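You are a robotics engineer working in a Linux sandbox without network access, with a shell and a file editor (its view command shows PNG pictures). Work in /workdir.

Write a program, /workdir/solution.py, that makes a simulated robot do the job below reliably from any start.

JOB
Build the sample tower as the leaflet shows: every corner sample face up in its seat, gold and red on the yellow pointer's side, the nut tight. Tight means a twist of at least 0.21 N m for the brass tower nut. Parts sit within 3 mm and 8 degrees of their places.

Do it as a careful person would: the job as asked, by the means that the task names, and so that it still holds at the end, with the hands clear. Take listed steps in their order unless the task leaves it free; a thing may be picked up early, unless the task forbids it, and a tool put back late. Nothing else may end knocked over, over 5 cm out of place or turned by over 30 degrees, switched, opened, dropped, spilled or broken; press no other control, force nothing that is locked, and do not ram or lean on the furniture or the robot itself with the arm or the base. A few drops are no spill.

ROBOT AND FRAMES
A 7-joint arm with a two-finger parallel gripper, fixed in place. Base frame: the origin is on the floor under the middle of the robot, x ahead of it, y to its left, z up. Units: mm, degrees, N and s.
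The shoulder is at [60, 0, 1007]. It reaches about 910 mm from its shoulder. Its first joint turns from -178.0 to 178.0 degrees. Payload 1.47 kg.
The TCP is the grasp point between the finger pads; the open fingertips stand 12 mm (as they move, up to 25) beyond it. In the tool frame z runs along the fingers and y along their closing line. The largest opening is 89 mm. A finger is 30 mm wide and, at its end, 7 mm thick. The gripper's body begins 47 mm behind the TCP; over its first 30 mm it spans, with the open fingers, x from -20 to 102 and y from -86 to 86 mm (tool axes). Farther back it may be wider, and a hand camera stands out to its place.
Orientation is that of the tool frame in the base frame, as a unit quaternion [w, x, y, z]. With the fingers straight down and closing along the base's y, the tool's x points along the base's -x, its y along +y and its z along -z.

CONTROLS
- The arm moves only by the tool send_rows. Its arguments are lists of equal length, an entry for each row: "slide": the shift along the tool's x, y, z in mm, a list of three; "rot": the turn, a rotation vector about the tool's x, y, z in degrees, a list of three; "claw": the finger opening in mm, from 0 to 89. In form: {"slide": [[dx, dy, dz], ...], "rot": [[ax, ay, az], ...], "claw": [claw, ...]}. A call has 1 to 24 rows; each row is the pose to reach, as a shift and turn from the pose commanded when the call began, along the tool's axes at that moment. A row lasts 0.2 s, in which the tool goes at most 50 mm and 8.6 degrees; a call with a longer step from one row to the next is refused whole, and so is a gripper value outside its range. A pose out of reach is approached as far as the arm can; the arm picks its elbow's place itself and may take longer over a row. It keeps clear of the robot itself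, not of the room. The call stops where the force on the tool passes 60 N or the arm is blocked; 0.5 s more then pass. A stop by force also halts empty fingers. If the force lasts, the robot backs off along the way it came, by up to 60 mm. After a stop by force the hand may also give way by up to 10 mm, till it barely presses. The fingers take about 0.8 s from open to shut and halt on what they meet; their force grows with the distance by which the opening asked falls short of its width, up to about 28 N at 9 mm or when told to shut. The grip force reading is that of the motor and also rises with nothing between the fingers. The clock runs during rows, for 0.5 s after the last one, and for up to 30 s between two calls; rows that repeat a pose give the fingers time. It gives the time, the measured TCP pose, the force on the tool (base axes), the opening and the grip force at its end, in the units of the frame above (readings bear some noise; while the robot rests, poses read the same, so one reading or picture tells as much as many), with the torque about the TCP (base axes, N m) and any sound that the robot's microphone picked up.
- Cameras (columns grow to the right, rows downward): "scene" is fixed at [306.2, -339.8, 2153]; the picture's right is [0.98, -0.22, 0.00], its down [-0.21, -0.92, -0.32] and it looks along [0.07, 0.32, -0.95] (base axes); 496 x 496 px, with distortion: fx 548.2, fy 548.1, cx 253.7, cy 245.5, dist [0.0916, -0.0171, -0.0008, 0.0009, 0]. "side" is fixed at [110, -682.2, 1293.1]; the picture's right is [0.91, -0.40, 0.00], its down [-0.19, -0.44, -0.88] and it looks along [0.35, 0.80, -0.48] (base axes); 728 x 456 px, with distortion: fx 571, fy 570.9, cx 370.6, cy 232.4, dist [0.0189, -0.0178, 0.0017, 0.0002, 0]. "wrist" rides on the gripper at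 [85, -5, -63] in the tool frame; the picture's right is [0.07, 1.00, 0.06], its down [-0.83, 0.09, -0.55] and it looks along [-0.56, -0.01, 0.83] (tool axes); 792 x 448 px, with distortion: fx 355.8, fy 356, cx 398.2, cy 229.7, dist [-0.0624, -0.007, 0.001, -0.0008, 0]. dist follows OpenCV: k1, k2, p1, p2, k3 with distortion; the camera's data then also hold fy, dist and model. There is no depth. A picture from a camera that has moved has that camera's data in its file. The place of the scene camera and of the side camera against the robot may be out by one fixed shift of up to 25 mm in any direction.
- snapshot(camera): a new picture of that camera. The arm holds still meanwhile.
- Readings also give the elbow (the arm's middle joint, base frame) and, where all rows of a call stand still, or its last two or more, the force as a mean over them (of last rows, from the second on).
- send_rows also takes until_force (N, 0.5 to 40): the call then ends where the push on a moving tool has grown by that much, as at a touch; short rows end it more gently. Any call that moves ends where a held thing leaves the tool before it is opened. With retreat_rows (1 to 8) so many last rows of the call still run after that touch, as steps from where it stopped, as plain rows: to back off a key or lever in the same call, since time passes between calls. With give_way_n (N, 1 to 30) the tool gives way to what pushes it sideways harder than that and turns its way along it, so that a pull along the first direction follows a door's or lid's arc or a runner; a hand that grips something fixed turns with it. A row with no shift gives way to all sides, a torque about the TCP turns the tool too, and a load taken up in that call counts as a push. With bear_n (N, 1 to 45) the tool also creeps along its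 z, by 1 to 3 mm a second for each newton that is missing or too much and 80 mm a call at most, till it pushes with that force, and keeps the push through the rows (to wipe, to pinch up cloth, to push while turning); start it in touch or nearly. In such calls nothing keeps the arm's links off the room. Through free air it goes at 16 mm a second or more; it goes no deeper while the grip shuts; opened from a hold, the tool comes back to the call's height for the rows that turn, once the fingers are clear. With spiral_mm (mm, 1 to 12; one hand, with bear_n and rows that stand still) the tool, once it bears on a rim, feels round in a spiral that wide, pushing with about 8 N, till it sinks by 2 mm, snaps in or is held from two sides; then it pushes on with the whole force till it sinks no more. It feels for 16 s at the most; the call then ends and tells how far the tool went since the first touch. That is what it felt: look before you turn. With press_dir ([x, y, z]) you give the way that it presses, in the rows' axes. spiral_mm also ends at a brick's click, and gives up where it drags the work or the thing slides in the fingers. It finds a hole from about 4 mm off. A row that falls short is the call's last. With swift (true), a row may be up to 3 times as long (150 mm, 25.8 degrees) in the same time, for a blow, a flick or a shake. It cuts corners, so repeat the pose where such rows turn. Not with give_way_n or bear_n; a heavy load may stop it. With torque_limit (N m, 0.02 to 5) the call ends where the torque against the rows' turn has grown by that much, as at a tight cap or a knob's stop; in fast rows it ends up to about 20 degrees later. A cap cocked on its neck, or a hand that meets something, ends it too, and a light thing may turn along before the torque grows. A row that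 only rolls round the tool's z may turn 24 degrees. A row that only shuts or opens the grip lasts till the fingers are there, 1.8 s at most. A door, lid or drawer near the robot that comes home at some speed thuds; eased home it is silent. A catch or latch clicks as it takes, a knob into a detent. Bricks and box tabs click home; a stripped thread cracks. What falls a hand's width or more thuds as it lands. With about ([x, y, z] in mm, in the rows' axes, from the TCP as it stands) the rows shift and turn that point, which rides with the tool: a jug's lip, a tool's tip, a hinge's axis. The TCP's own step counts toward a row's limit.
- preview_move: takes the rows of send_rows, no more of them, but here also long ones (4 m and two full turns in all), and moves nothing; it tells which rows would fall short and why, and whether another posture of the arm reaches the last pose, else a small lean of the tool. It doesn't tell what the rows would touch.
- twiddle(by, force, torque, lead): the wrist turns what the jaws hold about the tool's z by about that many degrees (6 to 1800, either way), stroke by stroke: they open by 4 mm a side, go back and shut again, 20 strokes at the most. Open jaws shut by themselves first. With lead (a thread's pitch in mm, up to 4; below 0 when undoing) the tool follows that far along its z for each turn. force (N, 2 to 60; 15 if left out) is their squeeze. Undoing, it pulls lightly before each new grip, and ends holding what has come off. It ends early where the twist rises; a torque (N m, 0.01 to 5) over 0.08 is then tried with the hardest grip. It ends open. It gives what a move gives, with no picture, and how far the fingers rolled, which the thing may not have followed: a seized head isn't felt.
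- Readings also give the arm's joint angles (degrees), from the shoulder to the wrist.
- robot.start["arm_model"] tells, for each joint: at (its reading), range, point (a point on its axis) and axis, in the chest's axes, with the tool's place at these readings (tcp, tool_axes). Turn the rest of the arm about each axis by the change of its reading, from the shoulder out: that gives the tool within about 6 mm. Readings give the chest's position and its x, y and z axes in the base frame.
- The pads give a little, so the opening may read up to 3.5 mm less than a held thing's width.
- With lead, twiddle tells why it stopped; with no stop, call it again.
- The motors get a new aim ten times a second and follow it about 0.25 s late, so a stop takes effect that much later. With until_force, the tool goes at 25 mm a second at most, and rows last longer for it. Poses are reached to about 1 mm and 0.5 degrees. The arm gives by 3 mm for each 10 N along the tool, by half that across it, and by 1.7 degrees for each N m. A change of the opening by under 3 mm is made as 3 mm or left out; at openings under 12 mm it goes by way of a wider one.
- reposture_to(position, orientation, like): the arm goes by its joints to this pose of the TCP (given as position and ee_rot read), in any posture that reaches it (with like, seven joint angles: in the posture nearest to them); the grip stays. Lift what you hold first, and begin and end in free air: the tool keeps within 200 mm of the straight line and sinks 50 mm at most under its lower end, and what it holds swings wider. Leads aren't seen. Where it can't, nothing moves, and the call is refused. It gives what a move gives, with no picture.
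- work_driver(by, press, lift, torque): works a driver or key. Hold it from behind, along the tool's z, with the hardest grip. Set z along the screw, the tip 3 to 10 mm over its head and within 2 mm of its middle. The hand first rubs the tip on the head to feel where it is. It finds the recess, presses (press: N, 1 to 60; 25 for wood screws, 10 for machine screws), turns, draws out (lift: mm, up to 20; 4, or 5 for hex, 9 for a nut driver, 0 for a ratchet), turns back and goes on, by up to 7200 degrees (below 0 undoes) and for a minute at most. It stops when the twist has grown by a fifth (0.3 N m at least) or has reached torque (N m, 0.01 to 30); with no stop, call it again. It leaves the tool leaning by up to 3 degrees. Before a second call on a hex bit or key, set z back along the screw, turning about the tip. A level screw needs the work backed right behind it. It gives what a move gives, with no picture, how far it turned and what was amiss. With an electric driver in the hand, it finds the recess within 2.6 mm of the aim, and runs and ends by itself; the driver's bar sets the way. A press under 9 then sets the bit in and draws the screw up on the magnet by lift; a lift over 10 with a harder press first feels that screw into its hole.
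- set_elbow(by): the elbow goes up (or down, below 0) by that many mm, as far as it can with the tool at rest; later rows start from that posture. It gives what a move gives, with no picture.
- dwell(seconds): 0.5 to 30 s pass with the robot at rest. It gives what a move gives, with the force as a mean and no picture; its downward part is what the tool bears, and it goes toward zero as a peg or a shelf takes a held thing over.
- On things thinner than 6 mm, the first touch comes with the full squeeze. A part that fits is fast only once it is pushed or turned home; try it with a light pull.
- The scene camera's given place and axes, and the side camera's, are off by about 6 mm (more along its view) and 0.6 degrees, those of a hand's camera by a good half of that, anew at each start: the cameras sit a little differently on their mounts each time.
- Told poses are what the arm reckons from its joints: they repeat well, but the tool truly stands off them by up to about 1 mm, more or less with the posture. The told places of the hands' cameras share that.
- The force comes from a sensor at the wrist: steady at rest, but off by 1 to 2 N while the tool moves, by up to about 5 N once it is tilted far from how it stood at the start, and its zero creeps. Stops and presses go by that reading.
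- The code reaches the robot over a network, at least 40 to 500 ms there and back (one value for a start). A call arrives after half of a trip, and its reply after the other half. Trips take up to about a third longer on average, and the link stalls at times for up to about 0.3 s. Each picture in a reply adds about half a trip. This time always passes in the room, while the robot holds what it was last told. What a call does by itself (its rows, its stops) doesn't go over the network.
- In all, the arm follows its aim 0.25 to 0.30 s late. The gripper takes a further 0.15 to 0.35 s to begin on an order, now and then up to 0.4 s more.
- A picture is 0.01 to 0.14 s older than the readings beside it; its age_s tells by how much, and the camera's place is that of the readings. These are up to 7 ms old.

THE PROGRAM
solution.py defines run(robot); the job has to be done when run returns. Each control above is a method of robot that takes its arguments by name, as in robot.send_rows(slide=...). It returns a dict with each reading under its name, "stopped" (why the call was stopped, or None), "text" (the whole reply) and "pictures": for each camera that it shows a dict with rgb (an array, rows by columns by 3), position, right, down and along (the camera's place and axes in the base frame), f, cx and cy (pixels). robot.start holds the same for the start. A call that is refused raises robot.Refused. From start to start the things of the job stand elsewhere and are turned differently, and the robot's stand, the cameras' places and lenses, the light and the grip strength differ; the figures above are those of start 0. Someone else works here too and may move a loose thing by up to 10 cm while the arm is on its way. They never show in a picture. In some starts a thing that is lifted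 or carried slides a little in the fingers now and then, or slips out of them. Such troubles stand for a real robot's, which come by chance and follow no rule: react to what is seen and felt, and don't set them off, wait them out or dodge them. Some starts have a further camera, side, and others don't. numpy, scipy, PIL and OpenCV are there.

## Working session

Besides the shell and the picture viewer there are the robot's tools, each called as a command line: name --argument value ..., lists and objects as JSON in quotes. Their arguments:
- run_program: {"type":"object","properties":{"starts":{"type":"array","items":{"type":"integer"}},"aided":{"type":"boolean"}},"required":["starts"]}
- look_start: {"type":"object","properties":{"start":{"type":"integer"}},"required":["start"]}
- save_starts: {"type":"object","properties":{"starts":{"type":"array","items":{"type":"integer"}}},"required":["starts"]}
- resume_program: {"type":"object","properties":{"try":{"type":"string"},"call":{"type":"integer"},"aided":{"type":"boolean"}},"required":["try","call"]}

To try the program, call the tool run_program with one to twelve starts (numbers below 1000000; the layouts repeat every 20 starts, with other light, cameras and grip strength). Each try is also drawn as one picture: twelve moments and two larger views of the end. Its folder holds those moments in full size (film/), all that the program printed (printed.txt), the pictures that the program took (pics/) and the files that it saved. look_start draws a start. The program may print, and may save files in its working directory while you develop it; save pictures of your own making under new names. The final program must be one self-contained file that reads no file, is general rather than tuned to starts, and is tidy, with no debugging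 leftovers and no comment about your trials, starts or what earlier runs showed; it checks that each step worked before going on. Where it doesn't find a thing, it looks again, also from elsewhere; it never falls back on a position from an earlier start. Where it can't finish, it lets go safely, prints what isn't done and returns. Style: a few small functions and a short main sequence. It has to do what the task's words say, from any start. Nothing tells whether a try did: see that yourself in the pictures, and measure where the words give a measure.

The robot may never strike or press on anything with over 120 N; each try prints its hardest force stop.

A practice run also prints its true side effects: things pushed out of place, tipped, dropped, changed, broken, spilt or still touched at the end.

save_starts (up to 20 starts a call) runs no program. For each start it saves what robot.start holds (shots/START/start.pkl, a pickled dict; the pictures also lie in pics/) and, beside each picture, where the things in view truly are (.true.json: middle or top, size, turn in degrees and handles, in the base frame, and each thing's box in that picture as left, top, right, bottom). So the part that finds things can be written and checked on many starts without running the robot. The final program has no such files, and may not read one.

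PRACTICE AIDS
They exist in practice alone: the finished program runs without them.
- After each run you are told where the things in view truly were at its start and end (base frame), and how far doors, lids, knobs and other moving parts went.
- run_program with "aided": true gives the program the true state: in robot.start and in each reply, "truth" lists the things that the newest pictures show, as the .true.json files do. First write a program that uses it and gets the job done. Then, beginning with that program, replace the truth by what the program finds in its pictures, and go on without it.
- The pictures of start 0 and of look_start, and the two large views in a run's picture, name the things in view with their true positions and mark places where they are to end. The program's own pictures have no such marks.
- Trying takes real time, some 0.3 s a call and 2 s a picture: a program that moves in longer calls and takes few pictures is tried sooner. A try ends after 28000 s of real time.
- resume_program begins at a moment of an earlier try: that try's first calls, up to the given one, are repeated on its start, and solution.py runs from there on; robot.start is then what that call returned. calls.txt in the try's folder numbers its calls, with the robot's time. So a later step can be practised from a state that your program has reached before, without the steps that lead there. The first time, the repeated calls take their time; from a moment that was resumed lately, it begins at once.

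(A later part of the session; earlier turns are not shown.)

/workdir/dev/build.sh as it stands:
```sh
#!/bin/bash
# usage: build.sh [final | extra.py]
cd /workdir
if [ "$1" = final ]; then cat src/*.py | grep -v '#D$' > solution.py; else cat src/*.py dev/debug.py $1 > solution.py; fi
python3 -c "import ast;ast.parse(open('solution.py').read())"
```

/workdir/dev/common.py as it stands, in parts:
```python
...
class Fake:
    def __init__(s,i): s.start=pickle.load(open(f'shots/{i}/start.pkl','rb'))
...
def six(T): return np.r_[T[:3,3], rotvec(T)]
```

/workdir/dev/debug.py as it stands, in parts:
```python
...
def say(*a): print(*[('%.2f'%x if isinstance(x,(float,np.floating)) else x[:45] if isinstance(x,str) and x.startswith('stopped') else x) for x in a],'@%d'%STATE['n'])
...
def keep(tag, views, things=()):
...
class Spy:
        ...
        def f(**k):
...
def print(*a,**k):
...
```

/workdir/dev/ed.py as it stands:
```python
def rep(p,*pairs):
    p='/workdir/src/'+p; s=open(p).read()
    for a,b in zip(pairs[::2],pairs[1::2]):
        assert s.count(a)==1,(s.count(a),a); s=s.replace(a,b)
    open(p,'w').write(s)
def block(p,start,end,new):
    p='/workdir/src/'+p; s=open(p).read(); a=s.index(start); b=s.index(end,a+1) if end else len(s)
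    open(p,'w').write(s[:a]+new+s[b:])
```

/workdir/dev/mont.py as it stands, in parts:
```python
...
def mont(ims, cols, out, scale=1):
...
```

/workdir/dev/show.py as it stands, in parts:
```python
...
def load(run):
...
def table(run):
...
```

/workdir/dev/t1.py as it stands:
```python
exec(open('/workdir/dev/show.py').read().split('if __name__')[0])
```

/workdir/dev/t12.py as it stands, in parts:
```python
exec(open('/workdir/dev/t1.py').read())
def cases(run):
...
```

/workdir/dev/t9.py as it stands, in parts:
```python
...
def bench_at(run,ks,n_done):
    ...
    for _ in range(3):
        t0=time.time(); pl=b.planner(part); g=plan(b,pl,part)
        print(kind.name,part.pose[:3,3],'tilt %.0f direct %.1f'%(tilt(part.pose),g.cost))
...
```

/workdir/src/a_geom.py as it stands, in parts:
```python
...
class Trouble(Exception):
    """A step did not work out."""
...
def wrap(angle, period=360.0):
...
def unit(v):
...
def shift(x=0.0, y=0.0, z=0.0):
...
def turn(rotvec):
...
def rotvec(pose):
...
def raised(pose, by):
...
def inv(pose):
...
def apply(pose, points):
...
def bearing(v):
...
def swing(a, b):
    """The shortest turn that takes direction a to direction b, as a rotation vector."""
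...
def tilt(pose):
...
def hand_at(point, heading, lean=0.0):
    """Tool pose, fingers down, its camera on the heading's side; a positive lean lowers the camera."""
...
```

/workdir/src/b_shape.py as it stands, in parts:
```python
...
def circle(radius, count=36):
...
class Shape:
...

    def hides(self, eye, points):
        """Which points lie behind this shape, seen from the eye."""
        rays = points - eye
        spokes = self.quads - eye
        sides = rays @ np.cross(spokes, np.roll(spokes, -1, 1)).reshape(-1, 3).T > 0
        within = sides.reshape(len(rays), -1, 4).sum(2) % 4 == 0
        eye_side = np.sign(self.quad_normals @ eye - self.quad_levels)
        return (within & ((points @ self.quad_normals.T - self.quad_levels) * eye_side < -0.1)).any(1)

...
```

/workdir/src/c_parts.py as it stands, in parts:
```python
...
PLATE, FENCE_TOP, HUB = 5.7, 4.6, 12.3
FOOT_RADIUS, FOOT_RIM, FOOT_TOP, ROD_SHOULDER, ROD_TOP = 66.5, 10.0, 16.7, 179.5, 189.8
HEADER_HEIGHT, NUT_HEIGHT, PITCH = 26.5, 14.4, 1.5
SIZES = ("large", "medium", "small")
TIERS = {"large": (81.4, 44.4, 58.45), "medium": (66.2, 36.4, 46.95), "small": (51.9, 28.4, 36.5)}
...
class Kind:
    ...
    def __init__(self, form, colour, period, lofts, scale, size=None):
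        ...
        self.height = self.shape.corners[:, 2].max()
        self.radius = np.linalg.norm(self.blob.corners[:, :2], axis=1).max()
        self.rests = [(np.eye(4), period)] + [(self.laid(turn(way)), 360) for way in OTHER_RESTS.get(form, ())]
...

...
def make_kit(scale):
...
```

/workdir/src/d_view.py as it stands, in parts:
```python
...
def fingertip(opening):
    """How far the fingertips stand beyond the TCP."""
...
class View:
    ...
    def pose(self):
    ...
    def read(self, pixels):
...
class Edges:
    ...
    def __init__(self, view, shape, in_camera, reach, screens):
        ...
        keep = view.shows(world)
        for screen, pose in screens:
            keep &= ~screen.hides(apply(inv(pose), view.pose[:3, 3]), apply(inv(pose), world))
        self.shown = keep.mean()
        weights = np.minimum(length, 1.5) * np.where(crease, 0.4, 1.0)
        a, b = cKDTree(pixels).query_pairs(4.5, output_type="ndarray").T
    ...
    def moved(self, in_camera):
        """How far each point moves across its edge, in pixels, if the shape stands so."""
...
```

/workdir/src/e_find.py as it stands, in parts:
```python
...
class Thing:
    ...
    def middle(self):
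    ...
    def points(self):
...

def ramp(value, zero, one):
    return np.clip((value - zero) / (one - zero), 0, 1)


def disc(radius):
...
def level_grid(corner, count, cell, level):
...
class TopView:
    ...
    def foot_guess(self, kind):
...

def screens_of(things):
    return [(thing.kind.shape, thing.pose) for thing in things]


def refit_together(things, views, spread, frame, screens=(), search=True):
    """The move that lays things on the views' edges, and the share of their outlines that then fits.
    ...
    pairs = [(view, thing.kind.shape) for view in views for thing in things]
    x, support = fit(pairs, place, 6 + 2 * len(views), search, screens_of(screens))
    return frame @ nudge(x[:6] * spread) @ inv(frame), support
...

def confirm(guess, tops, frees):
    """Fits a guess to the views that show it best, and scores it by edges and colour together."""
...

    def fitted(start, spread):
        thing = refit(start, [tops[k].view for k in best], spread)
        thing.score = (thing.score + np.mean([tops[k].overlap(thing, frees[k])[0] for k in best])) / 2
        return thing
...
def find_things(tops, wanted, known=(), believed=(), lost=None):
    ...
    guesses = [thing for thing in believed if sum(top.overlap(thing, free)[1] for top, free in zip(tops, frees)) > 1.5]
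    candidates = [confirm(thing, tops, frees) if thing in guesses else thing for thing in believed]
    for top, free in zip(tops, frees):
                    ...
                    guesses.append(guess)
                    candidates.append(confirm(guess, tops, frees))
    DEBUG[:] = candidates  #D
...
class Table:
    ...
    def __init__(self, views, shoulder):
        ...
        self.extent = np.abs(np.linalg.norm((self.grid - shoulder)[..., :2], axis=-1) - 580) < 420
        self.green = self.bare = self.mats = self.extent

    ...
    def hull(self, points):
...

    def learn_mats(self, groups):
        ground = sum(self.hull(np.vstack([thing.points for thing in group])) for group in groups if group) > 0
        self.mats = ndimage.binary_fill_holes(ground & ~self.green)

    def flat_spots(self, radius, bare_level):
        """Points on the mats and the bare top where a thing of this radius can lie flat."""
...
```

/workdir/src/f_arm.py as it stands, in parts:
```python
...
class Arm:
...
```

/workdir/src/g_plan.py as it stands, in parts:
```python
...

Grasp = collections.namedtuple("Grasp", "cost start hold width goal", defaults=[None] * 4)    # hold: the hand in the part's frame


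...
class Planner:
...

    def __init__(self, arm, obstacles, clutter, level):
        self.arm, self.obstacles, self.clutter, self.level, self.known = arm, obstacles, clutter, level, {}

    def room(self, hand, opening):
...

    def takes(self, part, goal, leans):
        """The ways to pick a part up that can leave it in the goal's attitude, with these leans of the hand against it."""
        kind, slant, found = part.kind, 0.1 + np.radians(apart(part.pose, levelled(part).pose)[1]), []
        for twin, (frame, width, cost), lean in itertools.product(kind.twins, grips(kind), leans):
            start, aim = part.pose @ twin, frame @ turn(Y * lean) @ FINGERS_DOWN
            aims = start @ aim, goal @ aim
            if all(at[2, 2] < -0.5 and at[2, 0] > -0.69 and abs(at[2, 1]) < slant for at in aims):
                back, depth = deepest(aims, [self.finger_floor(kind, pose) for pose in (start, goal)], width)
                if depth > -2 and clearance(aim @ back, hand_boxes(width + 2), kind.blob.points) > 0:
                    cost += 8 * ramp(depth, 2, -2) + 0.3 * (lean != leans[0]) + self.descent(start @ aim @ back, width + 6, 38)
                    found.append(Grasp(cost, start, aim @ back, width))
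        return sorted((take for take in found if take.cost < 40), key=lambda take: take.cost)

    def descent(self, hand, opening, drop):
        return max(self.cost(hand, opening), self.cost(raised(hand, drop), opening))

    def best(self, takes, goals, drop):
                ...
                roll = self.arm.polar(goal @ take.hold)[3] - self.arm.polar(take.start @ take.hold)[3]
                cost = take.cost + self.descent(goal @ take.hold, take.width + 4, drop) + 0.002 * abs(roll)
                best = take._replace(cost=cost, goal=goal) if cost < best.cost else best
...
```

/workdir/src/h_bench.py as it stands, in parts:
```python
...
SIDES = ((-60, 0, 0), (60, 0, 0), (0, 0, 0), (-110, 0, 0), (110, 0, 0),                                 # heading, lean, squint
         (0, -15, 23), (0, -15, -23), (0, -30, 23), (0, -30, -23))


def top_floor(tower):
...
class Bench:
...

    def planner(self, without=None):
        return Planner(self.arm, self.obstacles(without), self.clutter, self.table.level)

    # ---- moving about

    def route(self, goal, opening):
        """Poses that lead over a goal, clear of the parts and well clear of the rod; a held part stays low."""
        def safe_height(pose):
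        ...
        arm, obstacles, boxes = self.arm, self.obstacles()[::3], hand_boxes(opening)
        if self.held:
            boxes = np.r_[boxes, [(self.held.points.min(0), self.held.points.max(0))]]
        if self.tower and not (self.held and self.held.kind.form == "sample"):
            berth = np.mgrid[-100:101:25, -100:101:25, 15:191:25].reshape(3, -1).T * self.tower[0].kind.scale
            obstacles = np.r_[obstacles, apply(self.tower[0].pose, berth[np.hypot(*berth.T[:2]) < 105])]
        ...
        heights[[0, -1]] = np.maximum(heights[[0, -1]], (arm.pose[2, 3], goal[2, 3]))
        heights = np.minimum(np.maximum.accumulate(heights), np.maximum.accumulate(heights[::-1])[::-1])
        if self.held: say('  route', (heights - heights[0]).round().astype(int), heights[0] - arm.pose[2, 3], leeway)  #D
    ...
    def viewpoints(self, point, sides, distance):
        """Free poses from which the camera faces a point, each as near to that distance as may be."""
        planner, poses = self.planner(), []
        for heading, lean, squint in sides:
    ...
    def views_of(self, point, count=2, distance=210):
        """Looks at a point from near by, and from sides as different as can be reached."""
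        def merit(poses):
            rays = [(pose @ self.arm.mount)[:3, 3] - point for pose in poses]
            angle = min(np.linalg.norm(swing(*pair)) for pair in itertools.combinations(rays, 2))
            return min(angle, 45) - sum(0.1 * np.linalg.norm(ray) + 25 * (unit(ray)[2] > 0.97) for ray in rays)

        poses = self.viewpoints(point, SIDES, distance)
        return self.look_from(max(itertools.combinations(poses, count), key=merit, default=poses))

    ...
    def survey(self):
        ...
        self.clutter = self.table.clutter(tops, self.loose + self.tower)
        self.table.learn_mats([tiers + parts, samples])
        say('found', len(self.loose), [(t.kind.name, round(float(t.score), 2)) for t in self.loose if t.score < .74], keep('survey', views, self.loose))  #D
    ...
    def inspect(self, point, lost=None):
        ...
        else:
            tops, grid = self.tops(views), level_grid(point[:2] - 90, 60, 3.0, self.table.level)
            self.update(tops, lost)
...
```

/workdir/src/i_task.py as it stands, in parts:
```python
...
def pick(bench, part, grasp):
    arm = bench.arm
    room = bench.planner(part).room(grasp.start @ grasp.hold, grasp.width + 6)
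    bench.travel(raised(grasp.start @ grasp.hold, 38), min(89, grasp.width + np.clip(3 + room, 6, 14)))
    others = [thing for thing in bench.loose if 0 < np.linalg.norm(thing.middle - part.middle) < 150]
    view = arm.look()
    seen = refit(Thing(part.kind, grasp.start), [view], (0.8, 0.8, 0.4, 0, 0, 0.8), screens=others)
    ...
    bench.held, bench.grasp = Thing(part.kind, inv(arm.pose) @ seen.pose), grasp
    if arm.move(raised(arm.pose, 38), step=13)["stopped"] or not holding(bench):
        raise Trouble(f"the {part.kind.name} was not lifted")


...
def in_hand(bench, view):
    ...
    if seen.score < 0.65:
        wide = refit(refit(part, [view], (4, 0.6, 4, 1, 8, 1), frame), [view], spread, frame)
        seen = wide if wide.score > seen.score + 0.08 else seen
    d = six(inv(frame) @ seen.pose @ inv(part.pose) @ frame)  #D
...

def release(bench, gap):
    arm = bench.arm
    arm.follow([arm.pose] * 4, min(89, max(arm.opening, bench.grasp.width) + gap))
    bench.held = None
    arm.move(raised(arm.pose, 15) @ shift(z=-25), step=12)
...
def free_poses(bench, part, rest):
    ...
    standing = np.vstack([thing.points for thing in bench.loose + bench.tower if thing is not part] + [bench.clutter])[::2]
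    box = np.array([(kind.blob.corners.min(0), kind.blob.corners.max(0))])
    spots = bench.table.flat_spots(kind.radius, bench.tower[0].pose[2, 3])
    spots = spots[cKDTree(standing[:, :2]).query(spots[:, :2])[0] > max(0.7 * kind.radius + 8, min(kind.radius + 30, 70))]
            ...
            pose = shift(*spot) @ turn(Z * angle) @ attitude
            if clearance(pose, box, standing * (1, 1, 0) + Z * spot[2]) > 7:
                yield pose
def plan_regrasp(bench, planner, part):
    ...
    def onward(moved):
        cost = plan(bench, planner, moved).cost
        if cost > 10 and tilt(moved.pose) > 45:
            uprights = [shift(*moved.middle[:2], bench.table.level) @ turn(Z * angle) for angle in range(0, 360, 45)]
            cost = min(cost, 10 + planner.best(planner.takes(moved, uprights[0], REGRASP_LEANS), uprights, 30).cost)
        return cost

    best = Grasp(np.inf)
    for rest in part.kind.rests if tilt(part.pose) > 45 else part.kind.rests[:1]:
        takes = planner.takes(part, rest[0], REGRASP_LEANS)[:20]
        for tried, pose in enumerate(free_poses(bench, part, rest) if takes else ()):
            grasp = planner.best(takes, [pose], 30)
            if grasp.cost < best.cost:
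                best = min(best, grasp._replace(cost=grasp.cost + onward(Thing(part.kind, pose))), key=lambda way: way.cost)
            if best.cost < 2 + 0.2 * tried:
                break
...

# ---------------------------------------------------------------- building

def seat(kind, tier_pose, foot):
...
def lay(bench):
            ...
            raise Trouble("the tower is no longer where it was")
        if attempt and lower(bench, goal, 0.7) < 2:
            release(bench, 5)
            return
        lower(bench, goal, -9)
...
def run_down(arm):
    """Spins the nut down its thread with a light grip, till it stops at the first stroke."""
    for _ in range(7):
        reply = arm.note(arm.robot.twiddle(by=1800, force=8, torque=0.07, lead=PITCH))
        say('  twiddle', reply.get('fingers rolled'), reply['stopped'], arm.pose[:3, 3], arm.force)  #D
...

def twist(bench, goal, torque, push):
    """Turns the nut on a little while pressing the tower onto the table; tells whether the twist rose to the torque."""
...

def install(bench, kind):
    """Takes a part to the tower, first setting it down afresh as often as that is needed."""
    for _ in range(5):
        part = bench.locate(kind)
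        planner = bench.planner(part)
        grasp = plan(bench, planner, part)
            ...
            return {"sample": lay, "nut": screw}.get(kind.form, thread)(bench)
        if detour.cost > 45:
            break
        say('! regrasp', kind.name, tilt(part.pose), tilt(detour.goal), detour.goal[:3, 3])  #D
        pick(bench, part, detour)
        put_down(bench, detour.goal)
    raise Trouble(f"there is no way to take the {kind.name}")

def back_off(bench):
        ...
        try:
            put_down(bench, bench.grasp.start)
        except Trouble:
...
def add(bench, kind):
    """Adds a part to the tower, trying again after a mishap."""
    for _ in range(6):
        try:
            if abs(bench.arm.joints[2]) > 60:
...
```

```bash
cd /workdir
awk -F@ '$2>=545 && $2<=640' runs/022_start10/trace.txt | grep -E "^!|CHECK|lower|inhand| at |tier \[|pre|plan" | cut -c1-110 | head -24; echo; awk -F@ '$2>=175 && $2<=222' runs/022_start9/trace.txt | grep -E "^!|CHECK|lower|inhand| at |tier|pre|plan" | cut -c1-110; echo;  grep -E "inspect|^found" runs/022_start18/trace.txt | head -19 | cut -c1-200
```

```text
small gold sample at [ 481.4 -134.8  752.5] tilt 0.00 0.81 @548
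  plan 0.98 43.21 inf @548
  pre [-0.4 -0.2 -0.3 -0.   0.   0.2] 0.98 room 20.24 #207 @551
  inhand [ 0.3 -0.3  1.6 -0.4 -0.6 -0.4] 0.89 43.10 #208 @557
  tier [-0.1  0.2  0.1  0.3  0.  -0.2] 0.82 #209 @557
  lower False [-0.   0.1  9.1 -0.  -0.2  0.1] [-0.5 -0.5  0.1] @558
  inhand [ 0.5 -0.4  0.4 -0.3  0.2 -0. ] 0.97 43.10 #210 @559
  tier [ 0.1 -0.   0.2  0.2 -0.2 -0.2] 0.91 #211 @559
  lower True [ 1.1 -0.9  3.3 -0.3 -0.1 -0. ] [-1.4 -0.9  1.9] @560
  lower False [-0.4  1.1  8.8 -0.   0.4  0.1] [-0.4 -0.6 -0.2] @561
  inhand [ 0.3 -0.1  0.1 -0.1 -0.1 -0. ] 0.97 43.10 #212 @562
  tier [ 0.1 -0.4  0.2  0.2 -0.2 -1. ] 0.93 #213 @562
  lower True [ 0.3 -0.5  2.7 -0.3 -0.   0.1] [0.7 0.2 1.3] @563
  lower False [-0.5  0.1  8.2  0.5 -0.2  0.1] [-0.7 -0.7 -0.1] @564
  inhand [ 0.2 -0.2  0.5 -0.1 -0.  -0. ] 0.99 43.10 #214 @565
  tier [-0.9  0.3  0.3  0.4 -0.1  1. ] 0.89 #215 @565
  lower True [ 1.  -0.6  3.4 -0.4 -0.2 -0.8] [-0.6 -0.1  1.1] @566
  lower False [-1.7  0.5  9.2  0.5  0.4 -0. ] [-0.5 -0.7 -0.5] @567
! 1284.50 small gold sample : the small gold sample does not go into its seat [519. 113. 922.] 43.10 @567
  lower True [-0.1  0.   3.5  0.2  0.3  0.2] [ 0.  -0.6  0. ] @571
  CHECK [ 1.1  0.9 -5.4 -1.2  0.5 -1. ] 0.59 0.68 #218 @580
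small gold sample at [ 480.4 -135.5  752.5] tilt 0.00 0.77 @586
  plan 1.07 43.21 inf @586
  pre [-0.1 -0.2 -0.2 -0.   0.   0.2] 0.98 room 22.61 #221 @589

large gold sample at [512.5  65.2 754.7] tilt 0.00 0.79 @175
  plan 0.31 69.17 inf @175
  pre [-0.5 -0.1 -0.4  0.   0.   0. ] 0.94 room 30.00 #68 @178
  inhand [ 0.2  0.2  0.4 -0.   0.3  0. ] 0.92 68.70 #69 @184
  tier [ 0.1 -0.4  0.4  0.3  0.  -0.2] 0.88 #70 @184
  lower False [-0.7  0.   8.9  0.1  0.1  0.1] [-0.2  0.2 -0.2] @185
  inhand [ 0.4 -0.  -0.  -0.1 -0.2  0.1] 0.91 68.70 #71 @186
  tier [-0.1 -0.6  0.5  0.3  0.  -0.1] 0.83 #72 @186
  lower False [ 0.   0.4  0.1 -0.1 -0.3  0.2] [-0.2  0.3  0.6] @187
  tier on foot [-0.6 -0.4 40.5 -0.1  0.2 90.2] colour 0.64 0.75 @193
  CHECK [-1.1  0.5  3.2  0.9  1.6 -0.5] 0.82 0.50 #75 @193
! not in place @193
large gold sample at [445.3 192.9 791.2] tilt 0.00 0.79 @205
  plan 0.45 69.17 inf @205
  pre [ 0.9  0.2 -0.6  0.   0.   0.1] 0.90 room 8.02 #80 @208
  inhand [ 0.8 -0.1  1.2 -0.1  0.3 -0.2] 0.93 68.70 #81 @214
  tier [ 0.5 -0.6  0.4  0.2 -0.1 -0.4] 0.85 #82 @214
  lower False [-0.6 -0.3  9.1 -0.   0.   0.1] [ 0.   0.3 -0.1] @215
  inhand [ 0.  -0.   0.1 -0.2 -0.1  0.2] 0.89 68.70 #83 @216
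  tier [ 0.3 -0.4  0.6  0.2  0.  -0.2] 0.71 #84 @216
  lower False [ 0.4  0.   0.2 -0.1 -0.1  0.1] [0.  0.6 0.4] @217

found 20 [] #15 @39
 inspect [177.3 507.5 762. ] 20 / 20 #20 @51
 inspect [412.4 551.9 762.3] 19 / 19 #28 @74
 inspect [479.8 -33.4 760.2] 18 / 18 #37 @99
 inspect [297.6 -68.5 759.1] 17 / 17 #47 @122
 inspect [566.1 -75.9 759. ] 16 / 16 #57 @145
 inspect [403.6  -9.1 757. ] 15 / 15 #67 @171
 inspect [296.1 441.  761.8] 14 / 14 #77 @195
 inspect [267.5 321.5 761.8] 13 / 13 #85 @220
 inspect [ 352.3 -148.7  759.2] 12 / 12 #94 @243
 inspect [ 401.4 -142.7  758.2] 11 / 11 #104 @266
 inspect [ 485.  -115.4  758.2] 9 / 10 #114 @290
 inspect [ 576.3 -192.   758.1] 8 / 9 #124 @314
 inspect [246.8 415.4 762. ] 7 / 8 #134 @340
 inspect [466.1 351.4 762. ] 6 / 7 #142 @363
 inspect [ 363.1 -288.3  760.1] 6 / 6 #151 @407
 inspect [444.5  48.9 750.4] 6 / 6 #157 @429
 inspect [256.1 252.2 772.6] 5 / 6 #159 @434
 inspect [357.5  62.6 750.2] 6 / 6 #161 @461
```

```bash
cd /workdir && cp -r src /tmp/src_022 && python3 - <<'EOF'
exec(open('dev/ed.py').read())
# --- planner: ways in and out
rep('g_plan.py',
'''Grasp = collections.namedtuple("Grasp", "cost start hold width goal", defaults=[None] * 4)    # hold: the hand in the part's frame
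''','''# hold is the hand in the part's frame; way lists its shifts from there: one before the grip, the others after it
Grasp = collections.namedtuple("Grasp", "cost start hold width way goal", defaults=[None] * 5)
''',
'''    def __init__(self, arm, obstacles, clutter, level):
        self.arm, self.obstacles, self.clutter, self.level, self.known = arm, obstacles, clutter, level, {}
''','''    def __init__(self, bench, without=None):
        self.arm, self.obstacles, self.clutter = bench.arm, bench.obstacles(without), bench.clutter
        self.level, self.roofs, self.known = bench.table.level, bench.tower[2:3], {}
''',
'''    def takes(self, part, goal, leans):''','''    def outward(self, part):
        """The level shift that brings a part out from under the tower's lowest tier, or None."""
        for roof in self.roofs:
            away, box = unit((part.middle - roof.middle) * (1, 1, 0)), roof.kind.box - [Z * 30, Z * 10]
            for distance in range(0, 100, 10):
                if clearance(roof.pose, box, part.points + distance * away) > 8:
                    return distance * away if distance else None
        return None

    def takes(self, part, goal, leans):''',
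'''        for twin, (frame, width, cost), lean in itertools.product(kind.twins, grips(kind), leans):
''','''        outward = self.outward(part)
        for twin, (frame, width, cost), lean in itertools.product(kind.twins, grips(kind), leans):
''',
'''                    cost += 8 * ramp(depth, 2, -2) + 0.3 * (lean != leans[0]) + self.descent(start @ aim @ back, width + 6, 38)
                    found.append(Grasp(cost, start, aim @ back, width))
''','''                    slope = aims[0][:3, 2] / aims[0][2, 2]
                    way = [38 * Z] * 2 if outward is None else [38 * slope, 11 * slope, 11 * slope + outward]
                    cost += 8 * ramp(depth, 2, -2) + 0.3 * (lean != leans[0]) + self.passage(aims[0] @ back, width + 6, way)
                    found.append(Grasp(cost, start, aim @ back, width, way))
''',
'''    def descent(self, hand, opening, drop):
        return max(self.cost(hand, opening), self.cost(raised(hand, drop), opening))
''','''    def passage(self, hand, opening, way):
        return max(self.cost(shift(*step) @ hand, opening) for step in [0 * Z] + way)
''',
'self.descent(goal @ take.hold, take.width + 4, drop)','self.passage(goal @ take.hold, take.width + 4, [drop * Z])')
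rep('c_parts.py','''        self.radius = np''','''        self.box = np.array([(self.blob.corners.min(0), self.blob.corners.max(0))])
        self.radius = np''')
# --- bench
rep('h_bench.py',
'''    def planner(self, without=None):
        return Planner(self.arm, self.obstacles(without), self.clutter, self.table.level)

''','',
'planner, poses = self.planner(), []','planner, poses = Planner(self), []',
'''(0, -30, 23), (0, -30, -23))
''','''(0, -30, 23), (0, -30, -23))
MORE_SIDES = ((-155, 0, 0), (155, 0, 0), (-85, 15, 0), (85, 15, 0), (-135, 15, 0), (135, 15, 0))
''',
'''"""Poses that lead over a goal, clear of the parts and well clear of the rod; a held part stays low."""''',
'''"""Poses that lead over a goal, clear of the parts and the rod; a held part stays low till it nears the tower."""''',
'''        heights = np.minimum(np.maximum.accumulate(heights)''','''        if self.held:
            near = [np.linalg.norm((pose - self.tower[0].pose)[:2, 3]) < 190 for pose in poses]
            heights[near] = heights[near].max(initial=0)
        heights = np.minimum(np.maximum.accumulate(heights)''',
'''        def merit(poses):
            rays = [(pose @ self.arm.mount)[:3, 3] - point for pose in poses]
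            angle = min(np.linalg.norm(swing(*pair)) for pair in itertools.combinations(rays, 2))
            return min(angle, 45) - sum(0.1 * np.linalg.norm(ray) + 25 * (unit(ray)[2] > 0.97) for ray in rays)

        poses = self.viewpoints(point, SIDES, distance)
''','''        def hidden(pose):
            eye, ring = (pose @ self.arm.mount)[:3, 3], point + np.c_[circle(20, 8), [8] * 8]
            return np.mean(np.any([thing.hides(eye, ring) for thing in self.tower if thing.kind.size], 0))

        def merit(poses):
            rays = [(pose @ self.arm.mount)[:3, 3] - point for pose in poses]
            angle = min(np.linalg.norm(swing(*pair)) for pair in itertools.combinations(rays, 2))
            flaws = sum(0.1 * np.linalg.norm(ray) + 25 * (unit(ray)[2] > 0.97) for ray in rays)
            return min(angle, 45) - flaws - 60 * sum(map(hidden, poses))

        poses = self.viewpoints(point, SIDES, distance)
        if sum(hidden(pose) < 0.3 for pose in poses) < count:
            poses += self.viewpoints(point, MORE_SIDES, distance)
''')
# --- screens
rep('d_view.py','''        for screen, pose in screens:
            keep &= ~screen.hides(apply(inv(pose), view.pose[:3, 3]), apply(inv(pose), world))
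''','''        for screen in screens:
            keep &= ~screen.hides(view.pose[:3, 3], world)
''','''        self.shown = keep.mean()
''','')
rep('e_find.py','''

def ramp(value''','''
    def hides(self, eye, points):
        back = inv(self.pose)
        return self.kind.shape.hides(apply(back, eye), apply(back, points))


def ramp(value''',
'''def screens_of(things):
    return [(thing.kind.shape, thing.pose) for thing in things]


''','','search, screens_of(screens))','search, screens)',
'def confirm(guess, tops, frees):','def confirm(guess, tops, frees, known):',
'''
    def fitted(start, spread):
        thing = refit(start, [tops[k].view for k in best], spread)''','''    screens = [thing for thing in known if any(thing.hides(tops[k].eye, guess.points[::5]).any() for k in best)]

    def fitted(start, spread):
        thing = refit(start, [tops[k].view for k in best], spread, screens=screens)''',
'[confirm(thing, tops, frees) if','[confirm(thing, tops, frees, known) if','candidates.append(confirm(guess, tops, frees))','candidates.append(confirm(guess, tops, frees, known))')
# --- task
rep('i_task.py',
'''    arm = bench.arm
    room = bench.planner(part).room(grasp.start @ grasp.hold, grasp.width + 6)
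    bench.travel(raised(grasp.start @ grasp.hold, 38), min(89, grasp.width + np.clip(3 + room, 6, 14)))
    others = [thing for thing in bench.loose if 0 < np.linalg.norm(thing.middle - part.middle) < 150]
''','''    arm, (way_in, *way_out) = bench.arm, grasp.way
    room = Planner(bench, part).room(grasp.start @ grasp.hold, grasp.width + 6)
    bench.travel(shift(*way_in) @ grasp.start @ grasp.hold, min(89, grasp.width + np.clip(3 + room, 6, 14)))
    others = [thing for thing in bench.loose + bench.tower if 0 < np.linalg.norm(thing.middle - part.middle) < 150]
''',
'''    if arm.move(raised(arm.pose, 38), step=13)["stopped"] or not holding(bench):
        raise Trouble(f"the {part.kind.name} was not lifted")
''','''    for pose in [shift(*step) @ arm.pose for step in way_out]:
        if arm.move(pose, step=13)["stopped"] or not holding(bench):
            raise Trouble(f"the {part.kind.name} was not lifted")
''',
'''(4, 0.6, 4, 1, 8, 1), frame), [view], spread, frame)
        seen = wide if wide.score > seen.score + 0.08 else seen''','''(2, 0.6, 4, 1, 8, 1), frame), [view], spread, frame)
        seen = wide if wide.score > seen.score + 0.2 else seen''',
'''def release(bench, gap):
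    arm = bench.arm
    arm.follow([arm.pose] * 4, min(89, max(arm.opening, bench.grasp.width) + gap))
''','''def release(bench, gap, aside=0.0):
    """Eases the grip, opens it by a gap while the hand steps aside along the closing line, and withdraws."""
    arm = bench.arm
    hand, width = arm.pose, max(arm.opening, bench.grasp.width)
    arm.follow([hand] * 3, width)
    arm.follow([hand @ shift(y=aside)] * 4, min(89, width + gap))
''',
'''    box = np.array([(kind.blob.corners.min(0), kind.blob.corners.max(0))])
''','','clearance(pose, box, standing','clearance(pose, kind.box, standing',
'''        if cost > 10 and tilt(moved.pose) > 45:
            uprights = [shift(*moved.middle[:2], bench.table.level) @ turn(Z * angle) for angle in range(0, 360, 45)]
            cost = min(cost, 10 + planner.best(planner.takes(moved, uprights[0], REGRASP_LEANS), uprights, 30).cost)
        return cost
''','''        for attitude, _ in moved.kind.rests:
            if cost > 10 and 45 < tilt(moved.pose) - tilt(attitude) < 135:
                poses = [shift(*moved.middle[:2], bench.table.level) @ turn(Z * angle) @ attitude for angle in range(0, 360, 45)]
                cost = min(cost, tilt(moved.pose) / 9 + planner.best(planner.takes(moved, poses[0], REGRASP_LEANS), poses, 30).cost)
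        return cost
''',
'''        takes = planner.takes(part, rest[0], REGRASP_LEANS)[:20]
''','''        takes, least = planner.takes(part, rest[0], REGRASP_LEANS)[:20], tilt(rest[0]) / 9
''',
'if grasp.cost < best.cost:\n                best = min','if grasp.cost + least < best.cost:\n                best = min',
'if best.cost < 2 + 0.2 * tried:','if best.cost < takes[0].cost + least + 1.5 + 0.2 * tried:',
'''        if attempt and lower(bench, goal, 0.7) < 2:
            release(bench, 5)
''','''        on_fence = FENCE_TOP * kind.scale + 1 - apply(inv(bench.held.pose), Z * fingertip(arm.opening))[2]
        if attempt and lower(bench, raised(goal, np.clip(on_fence, 0, 3)), 0.7) < 1.4 + 0.6 * attempt:
            release(bench, 3.6, np.sign((goal - seen.pose)[:3, 3] @ arm.pose[:3, 1]))      # away from the next sample
''',
'planner = bench.planner(part)','planner = Planner(bench, part)',
'''    for _ in range(5):
        part = bench.locate''','''    for _ in range(6):
        part = bench.locate''',
'put_down(bench, bench.grasp.start)','put_down(bench, shift(*bench.grasp.way[-1][:2]) @ bench.grasp.start)')
block('i_task.py','def twist(','def install(','''def twist(bench, steps, torque, push):
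    """Turns the nut on in small steps while pressing the tower onto the table; tells whether it felt tight."""
    arm = bench.arm
    azimuth, _, _, heading = arm.polar(arm.pose)[:4]
    hand = hand_at(apply(places(bench, bench.kit["nut"])[0], Z * (4 + fingertip(bench.grasp.width))),
                   azimuth + np.clip(wrap(heading + arm.joints[6]) - arm.joints[6], -120, 120))
    arm.follow(arm.arc(arm.pose, raised(hand, 8)), 45)
    arm.move(hand)
    arm.follow([hand] * 4, 0)
    reply = arm.follow([arm.pose @ turn(Z * max(0, 2 * k)) for k in range(-3, steps + 1)], bear_n=push, torque_limit=torque)
    say('  tighten', torque, push, reply['stopped'], six(inv(hand) @ arm.pose), arm.force, '%.2f' % arm.torque[2], arm.opening)  #D
    felt = ("torque" in (reply["stopped"] or "") or arm.torque[2] > TIGHT + 0.035) and abs(arm.opening - bench.grasp.width) < 4
    arm.follow([arm.pose] * 3, 45)
    arm.move(raised(arm.pose, 15))
    return felt


def screw(bench):
    """Puts the held nut on the stud, runs it down and twists it tight, pressing harder if the tower turns along."""
    arm, kind = bench.arm, bench.held.kind
    lower(bench, aim_at_rod(bench), -4)
    bench.held, felt, turned = None, 0, 0.0
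    run_down(arm)
    arm.move(raised(arm.pose, 15))
    for _ in range(10):
        move, _ = tower_move(bench.tower, [arm.look()], (1.5, 1.5, 0.3, 0, 0, 5), screens=[Thing(kind, places(bench, kind)[0])])
        say('  turned', six(inv(bench.tower[0].pose) @ move @ bench.tower[0].pose), _)  #D
        for thing in bench.tower:
            thing.pose = move @ thing.pose
        turned += abs(rotvec(move)[2])
        if felt == 2 or turned > 20:
            break
        felt += twist(bench, 10 if turned < 2 else 5, TIGHT + 0.09 + 0.03 * felt, min(4.5 + turned, 12))
        bench.tight = felt > 0


''')
rep('c_parts.py','SIZES = (','TIGHT = 0.21                           # N m\nSIZES = (')
EOF
echo "def screens_of(things): return [(t.kind.shape,t.pose) for t in things]" >> dev/common.py; sed -i 's/b\.planner(part)/Planner(b,part)/' dev/*.py; dev/build.sh; cat dev/t_plan.py
```

```text
exec(open('dev/common.py').read())
def fake_bench(i):
    r=Fake(i); r.snapshot=lambda camera: r.start
    b=Bench(r); tr,s=truth_of(i); b.kit=make_kit(s); b.scale=s
    b.tower=[Thing(b.kit['foot'],P) for n,P,_ in tr if n=='foot']; b.loose=[Thing(b.kit[n],P,.9) for n,P,_ in tr if n in b.kit and n!='foot']
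    return b
if __name__=='__main__':
  for i in range(20):
    b=fake_bench(i); b.look_from=lambda poses:poses; out=[]
    for t in b.tower+b.loose:
        p=t.middle; P=b.views_of(p); rays=[(q@b.arm.mount)[:3,3]-p for q in P]
        ang=np.linalg.norm(swing(*rays)) if len(P)>1 else 0
        if ang<38 or max(np.linalg.norm(rays,axis=1))>260 or unit(np.array(rays))[:,2].max()>.96: out.append(f'{t.kind.name} r{np.linalg.norm((p-b.arm.shoulder)[:2]):.0f} a{ang:.0f} d{np.linalg.norm(rays,axis=1).round()}')
    print(i,out)
```

```bash
cd /workdir && cat > dev/t14.py <<'EOF'
exec(open('/workdir/dev/t9.py').read().split("\nif __name__")[0])
def tower_at(b,run,k):
    L,kit=load(run); tr=open(f'runs/{run}/trace.txt').read().split('\n'); T=[]
    for i,l in enumerate(tr):
        if 'CHECK' in l and int(l.split('#')[1].split()[0])<k and not(tr[i+1].startswith((' @','! not in'))):
            t=L[int(l.split('#')[1].split()[0])][2][0]; T.append(Thing(b.kit[t.kind.name],t.pose))
    b.tower=b.tower[:1]+T
def chain(b,part,verbose=True):
    kind=part.kind; out=[]; ledge=b.ledge; loose=b.loose; b.loose=[t for t in loose if t.kind is not kind]+[part]
    for _ in range(5):
        t0=time.time(); pl=Planner(b,part); g=plan(b,pl,part); d=plan_regrasp(b,pl,part) if g.cost>7 else Grasp(np.inf)
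        ok=g.cost<min(d.cost+4,30); w=g if ok else d
        out.append('%s t%.0f c%.0f'%('go' if ok else 're',tilt(part.pose),w.cost)+(' w%.0f l%.0f'%(w.width,180-tilt(w.start@w.hold))+'U'*(len(w.way)>2) if w.cost<1e3 else '')+' %.0fs'%(time.time()-t0))
        if ok or d.cost>45: break
        b.loose.remove(part); part=Thing(kind,d.goal,.8); b.loose.append(part); b.ledge=b.ledge[:0]
    b.ledge,b.loose=ledge,loose
    return ok,out
if __name__=='__main__':
  for run,ks,p in(('022_start18',(160,161),(357,62,750)),('022_start8',(213,244),(600,75,750)),('022_start8',(213,218),(600,75,750)),('022_start2',(138,139),(517,133,757))):
    b=bench_at(run,ks,0); tower_at(b,run,ks[0]); kind=b.needed[0]; b.loose=[t for t in b.loose if t.kind is not kind]; p=np.array(p,float)
    b.inspect(p,kind); b.look_from=lambda P:P
    print([ (b.arm.polar(q)[3:].round(), (q@b.arm.mount)[:3,3].round()) for q in Bench.views_of(b,p)])
    for part in [t for t in b.loose if t.kind is kind]: print(kind.name,part.pose[:3,3],part.score,chain(b,part))
EOF
time python3 dev/t14.py
```

```text
 inspect [357.  62. 750.] 6 / 6 
[(array([59.,  0.,  0.,  0.]), array([378., 155., 937.])), (array([-109.,    0.,    0.,    0.]), array([352., -33., 937.]))]
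small white sample [357.44  62.04 757.13] 0.7966925271002556 (np.True_, ['re t180 c34 w15 l0 1s', 're t180 c22 w15 l40 1s', 're t90 c4 w15 l50 0s', 'go t0 c0 w42 l0 0s'])
 inspect [600.  75. 750.] 3 / 3 
[(array([-74.,   0.,  15.,   0.]), array([640., -67., 899.])), (array([-125.,    0.,   15.,    0.]), array([517., -47., 899.]))]
small gold sample [599.25  73.85 758.13] 0.8466019609828509 (False, ['re t161 c64 w44 l59U 2s'])
 inspect [600.  75. 750.] 3 / 3 
[(array([-74.,   0.,  15.,   0.]), array([640., -67., 899.])), (array([-125.,    0.,   15.,    0.]), array([517., -47., 899.]))]
small gold sample [599.1   74.66 756.88] 0.8738473211554643 (False, ['re t162 cinf 1s'])
 inspect [517. 133. 757.] 10 / 10 
[(array([-0.,  0.,  0.,  0.]), array([608., 161., 944.])), (array([-110.,    0.,    0.,    0.]), array([512.,  38., 944.]))]
medium red sample [517.68 133.95 752.01] 0.7493025047980533 (np.True_, ['go t0 c6 w20 l0U 0s'])
real	0m18.283s
user	0m24.954s
sys	0m0.176s
```

```bash
cd /workdir && cat > dev/t15.py <<'EOF'
exec(open('/workdir/dev/t14.py').read().split("\nif __name__")[0])
rng=np.random.default_rng(1); res=[]
for run,ks,p in(('022_start18',(160,161),(357,62,750)),('022_start8',(213,244),(600,75,750)),('022_start2',(138,139),(517,133,757))):
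    b=bench_at(run,ks,0); tower_at(b,run,ks[0]); kind=b.needed[0]; b.loose=[]; F=b.tower[0].pose; az=bearing(F[:3,3]-b.arm.shoulder); n=0
    while n<14:
        r,a=rng.uniform(75,140),az-90+rng.uniform(-60,60); rest=kind.rests[rng.choice([0,0,3,3,1,2])][0]
        part=Thing(kind,shift(*F[:3,3])@turn(Z*a)@shift(r)@turn(Z*rng.uniform(0,360))@rest,.8)
        if np.linalg.norm((part.points-F[:3,3])[:,:2],axis=1).min()<68: continue
        n+=1; o=Planner(b,part).outward(part); ok,out=chain(b,part)
        stick=np.abs(apply(inv(b.tower[2].pose),part.points)[:,:2]).max()-b.tower[2].kind.box[0,1,0]
        res.append((round(stick),ok,out[0],len(out),out[-1]))
for r in sorted(res): print(*r)
EOF
time python3 dev/t15.py
```

```text
3 False re t90 cinf 1s 1 re t90 cinf 1s
6 True re t90 c29 w44 l50U 1s 3 go t0 c1 w44 l0 0s
9 True re t90 c37 w44 l50U 1s 3 go t0 c1 w44 l0 0s
13 True re t180 c28 w16 l40U 1s 3 go t0 c1 w44 l0 0s
15 True re t90 c6 w16 l50U 1s 2 go t0 c1 w44 l0 0s
18 True re t0 c4 w42 l40U 1s 2 go t0 c1 w42 l0 0s
23 True re t0 c3 w42 l40U 1s 2 go t0 c1 w42 l0 0s
24 False re t180 cinf 1s 1 re t180 cinf 1s
25 True re t90 c44 w16 l50U 2s 4 go t0 c1 w44 l0 0s
26 False re t0 cinf 1s 1 re t0 cinf 1s
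28 False re t90 cinf 0s 1 re t90 cinf 0s
29 False re t90 cinf 0s 1 re t90 cinf 0s
30 False re t90 cinf 1s 1 re t90 cinf 1s
32 False re t180 cinf 1s 1 re t180 cinf 1s
32 True re t0 c4 w58 l40U 1s 2 go t0 c0 w58 l0 0s
40 False re t90 cinf 0s 1 re t90 cinf 0s
40 True re t90 c15 w15 l40U 0s 2 go t0 c0 w42 l0 0s
40 True re t90 c4 w20 l50 0s 2 go t0 c0 w58 l0 0s
41 True re t180 c35 w16 l25U 2s 4 go t0 c1 w44 l0 0s
42 False re t0 cinf 1s 1 re t0 cinf 1s
43 True re t0 c6 w58 l25U 1s 2 go t0 c0 w58 l0 0s
47 False re t90 cinf 0s 1 re t90 cinf 0s
47 True re t180 c23 w15 l40U 1s 3 go t0 c0 w42 l0 0s
48 True re t0 c4 w16 l40U 1s 2 go t0 c1 w44 l0 0s
48 True re t180 c22 w15 l40U 1s 3 go t0 c0 w42 l0 0s
48 True re t90 c15 w16 l25U 1s 3 go t0 c1 w44 l0 0s
49 True re t0 c3 w42 l40U 1s 2 go t0 c1 w42 l0 0s
51 False re t90 cinf 0s 1 re t90 cinf 0s
51 True go t0 c1 w42 l0U 0s 1 go t0 c1 w42 l0U 0s
51 True re t180 c29 w16 l0U 2s 4 go t0 c1 w44 l0 0s
54 True re t0 c4 w58 l40U 1s 2 go t0 c0 w58 l0 0s
54 True re t90 c15 w15 l25 1s 3 go t0 c1 w42 l0 0s
58 False re t90 cinf 1s 1 re t90 cinf 1s
58 True go t0 c1 w44 l0 0s 1 go t0 c1 w44 l0 0s
58 True re t90 c14 w44 l0 1s 3 go t0 c1 w44 l0 0s
60 False re t90 cinf 0s 1 re t90 cinf 0s
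60 True re t180 c28 w58 l40U 2s 4 go t0 c0 w58 l0 0s
63 True re t180 c29 w16 l0 1s 4 go t0 c1 w44 l0 0s
63 True re t90 c17 w16 l0 1s 3 go t0 c1 w44 l0 0s
67 True re t90 c16 w15 l0 0s 3 go t0 c1 w42 l0 0s
71 True re t90 c15 w15 l40 1s 3 go t0 c1 w42 l0 0s
92 True go t0 c2 w58 l0 0s 1 go t0 c2 w58 l0 0s
real	0m45.214s
user	0m44.826s
sys	0m0.566s
```

```bash
cd /workdir && cat > /tmp/g.py <<'EOF'
exec(open('/workdir/dev/t1.py').read())
ims=[]
for p in sorted(glob.glob('runs/022_start*')):
    run=p.split('/')[1]; t=table(run); L,kit=load(run); f=[th for g,v,th in L if g=='tower'][3][0]
    g=level_grid(f.pose[:2,3]-200,200,2.,0); im=np.dstack([t.covers(g,r) for r in(t.mats,t.green,t.bare)]).astype(np.uint8)*180
    for q in ((f.points[:,:2]-g[0,0,:2])/2).astype(int): im[q[1],q[0]]=(0,0,255)
    cv2.putText(im,run[9:],(3,14),0,.5,(255,255,255)); ims.append(im)
mont(ims,6,'v/a.png')
EOF
python3 /tmp/g.py
```

```text
(no output)
```

View /workdir/v/a.png

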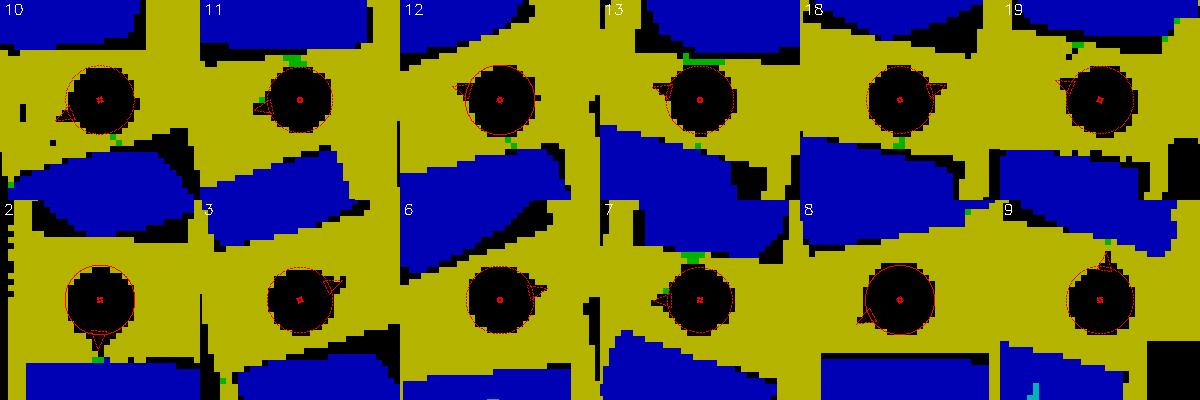

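```bash
cd /workdir && grep -c "def move_tower" src/i_task.py; python3 - <<'EOF'
exec(open('dev/ed.py').read())
rep('e_find.py','self.green = self.bare = self.mats = self.extent','self.green = self.bare = self.mats = self.lane = self.extent',
'''    def learn_mats(self, groups):
''','''    def learn_mats(self, groups, foot):
        """Maps the mats on which these groups of parts lie, and the level ground round the foot."""
''',
'''        self.mats = ndimage.binary_fill_holes(ground & ~self.green)
''','''        self.mats = ndimage.binary_fill_holes(ground & ~self.green)
        self.lane = ndimage.binary_erosion(ndimage.binary_closing(self.green | self.hull(foot.points), disc(2)))
''')
rep('h_bench.py','learn_mats([tiers + parts, samples])','learn_mats([tiers + parts, samples], foot)')
rep('g_plan.py','''        outward = self.outward(part)
        for twin, (frame, width, cost), lean in itertools.product(kind.twins, grips(kind), leans):
''','''        outward, floors = self.outward(part), {max(self.finger_floor(kind, part.pose), least) for least in (0, self.level)}
        for twin, (frame, width, cost), lean, floor in itertools.product(kind.twins, grips(kind), leans, floors):
''','[self.finger_floor(kind, pose) for pose in (start, goal)]','(floor, self.finger_floor(kind, goal))')
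rep('h_bench.py','level_grid(point[:2] - 90, 60, 3.0, self.table.level)','level_grid(point[:2] - 90, 60, 3.0, self.table.level - 1)')
rep('i_task.py','''# ---------------------------------------------------------------- building
''','''def move_tower_aside(bench, part):
    """Lifts the tower a hair by its rod and sets it down clear of a part that has fallen beside it."""
    arm, foot, planner = bench.arm, bench.tower[0], Planner(bench)
    away, others = (foot.middle - part.middle) * (1, 1, 0), [thing.points for thing in bench.loose if thing is not part]
    standing = cKDTree(np.vstack(others + [bench.clutter, arm.shoulder])[:, :2])
    steps = [np.r_[way, 0] for radius in range(30, 131, 20) for way in circle(radius) if way @ away[:2] > -10 * radius]
    steps = [step for step in steps if bench.table.covers(foot.points + step, bench.table.lane).all()
             and standing.query((foot.middle + step)[:2])[0] > 125]
    height = max([ROD_SHOULDER * foot.kind.scale - 18] + [(t.pose - foot.pose)[2, 3] + t.kind.height + 2 for t in bench.tower[1:]])
    hands = [foot.pose @ hand_at(Z * (height + fingertip(10)), angle) for angle in range(0, 360, 90)]

    def cost(way):
        step, hand = way
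        return (planner.passage(hand, 30, [30 * Z, step, step + 30 * Z]) + 2 * abs(unit(step) @ hand[:3, 0])
                + 0.1 * max(0, 190 - np.linalg.norm(away + step)) + 0.1 * max(80, abs(arm.polar(shift(*step) @ hand)[1] - 500)))

    if not steps:
        raise Trouble(f"there is no room to take the {part.kind.name}")
    step, hand = min(itertools.product(steps, hands), key=cost)
    say('! tower aside', step, cost((step, hand)), len(steps))  #D
    bench.travel(raised(hand, 30), 30)
    if arm.move(hand, until_force=5)["stopped"]:
        raise Trouble("the fingers met something beside the rod")
    arm.follow([hand] * 3, 0)
    for corner in (5 * Z, 5 * Z + step, step):
        arm.move(shift(*corner) @ hand, step=5)
        say('  carry', arm.pose[:3, 3], arm.force, arm.torque, arm.opening)  #D
    arm.follow([arm.pose] * 3, 30)
    arm.move(raised(arm.pose, 50))
    for thing in bench.tower:
        thing.pose = shift(*step) @ thing.pose
    bench.measure_tower()


# ---------------------------------------------------------------- building
''',
'''        if detour.cost > 45:
            break
        say('! regrasp', kind.name, tilt(part.pose), tilt(detour.goal), detour.goal[:3, 3])  #D
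        pick(bench, part, detour)
        put_down(bench, detour.goal)
''','''        beside = np.linalg.norm(part.middle - bench.tower[0].pose[:3, 3]) < 160 and part.middle[2] < bench.table.level + 30
        if detour.cost < (45 if not beside else 32 if patient else 0):
            say('! regrasp', kind.name, tilt(part.pose), tilt(detour.goal), detour.goal[:3, 3], detour.way[-1])  #D
            pick(bench, part, detour)
            put_down(bench, detour.goal)
        elif beside:
            move_tower_aside(bench, part)
            patient = True
        else:
            break
''','def install(bench, kind):','def install(bench, kind, patient):',
'''    for _ in range(6):
        try:''','''    for attempt in range(7):
        try:''','install(bench, kind)\n            least','install(bench, kind, attempt < 3)\n            least')
EOF
cat > dev/resume.py <<'EOF'
# usage: resume.py RUN view_idx n_parts [lostx losty] -> dev/extra.py (bench state before logged view idx)
exec(open('/workdir/dev/t14.py').read().split("\nif __name__")[0])
import base64,zlib
run,k,n=sys.argv[1],int(sys.argv[2]),int(sys.argv[3]); L,kit=load(run)
ki=max(i for i in range(k+1) if L[i][0]=='inspect'); b=bench_at(run,(ki,),0); b.tower=[[th for g,v,th in L[:k] if g=='tower'][-1][0]]; tower_at(b,run,k)
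sv=[(v,th) for g,v,th in L if g=='survey']; tops=b.tops([v for v,_ in sv]); foot=max((t.foot_guess(kit['foot']) for t in tops),key=lambda g:g.score)
clutter=b.table.clutter(tops,sv[0][1]+[foot]); m=b.table.mats; b.table.learn_mats([sv[0][1]],foot); b.table.mats=m
need=[k.name for k in b.needed]; loose=[t for t in b.loose if t.kind.name in need and not(len(sys.argv)>4 and t.kind.name==need[0])]
S=dict(table=b.table.__dict__,err=sv[0][0].mount_error,scale=kit['foot'].scale,clutter=clutter,tower=[(t.kind.name,t.pose) for t in b.tower],loose=[(t.kind.name,t.pose) for t in loose],
       lost=[np.array([*map(float,sys.argv[4:6]),b.table.level])] if len(sys.argv)>4 else [])
print(len(b.tower),need[:2],len(loose))
open('dev/extra.py','w').write(f'''
import base64,zlib
def _run(robot):
    S=pickle.loads(zlib.decompress(base64.b64decode({base64.b64encode(zlib.compress(pickle.dumps(S)))!r})))
    b=STATE['bench']=Bench(robot); b.table=Table.__new__(Table); b.table.__dict__.update(S['table']); b.arm.mount_error[:]=S['err']; b.scale=S['scale']; b.kit=make_kit(b.scale)
    b.clutter=S['clutter']; b.tower=[Thing(b.kit[n],P) for n,P in S['tower']]; b.loose=[Thing(b.kit[n],P,.8) for n,P in S['loose']]; b.lost_at=S['lost']
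    b.stand_back(); b.measure_tower()
    try:
        for _ in range({n}): add(b,b.needed[0])
    except Trouble as t: print('Stopped',t)
    b.stand_back(); print('The end',len(b.tower),b.tight)
''')
EOF
python3 dev/t14.py | grep sample; python3 dev/resume.py 022_start8 212 3 566 -6 && dev/build.sh dev/extra.py
```

```text
0
small white sample [357.44  62.04 757.13] 0.7966925271002556 (np.True_, ['re t180 c34 w15 l0 2s', 're t180 c22 w15 l40 1s', 're t90 c4 w15 l50 0s', 'go t0 c0 w42 l0 0s'])
small gold sample [599.25  73.85 758.13] 0.8466019609828509 (False, ['re t161 c64 w44 l59U 2s'])
small gold sample [599.1   74.66 756.88] 0.8738473211554643 (False, ['re t162 cinf 1s'])
medium red sample [517.68 133.95 752.01] 0.7493025047980533 (np.True_, ['go t0 c6 w20 l0U 0s'])
18 ['small gold sample', 'header'] 2
```

```bash
cd /workdir && python3 - <<'EOF'
exec(open('dev/ed.py').read())
rep('i_task.py','(45 if not beside else 32 if patient else 0)','(36 if beside else 50)','            patient = True\n','','def install(bench, kind, patient):','def install(bench, kind):',
'for attempt in range(7):\n        try','for _ in range(7):\n        try','install(bench, kind, attempt < 3)','install(bench, kind)')
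EOF
dev/build.sh dev/extra.py
```

```text
(no output)
```

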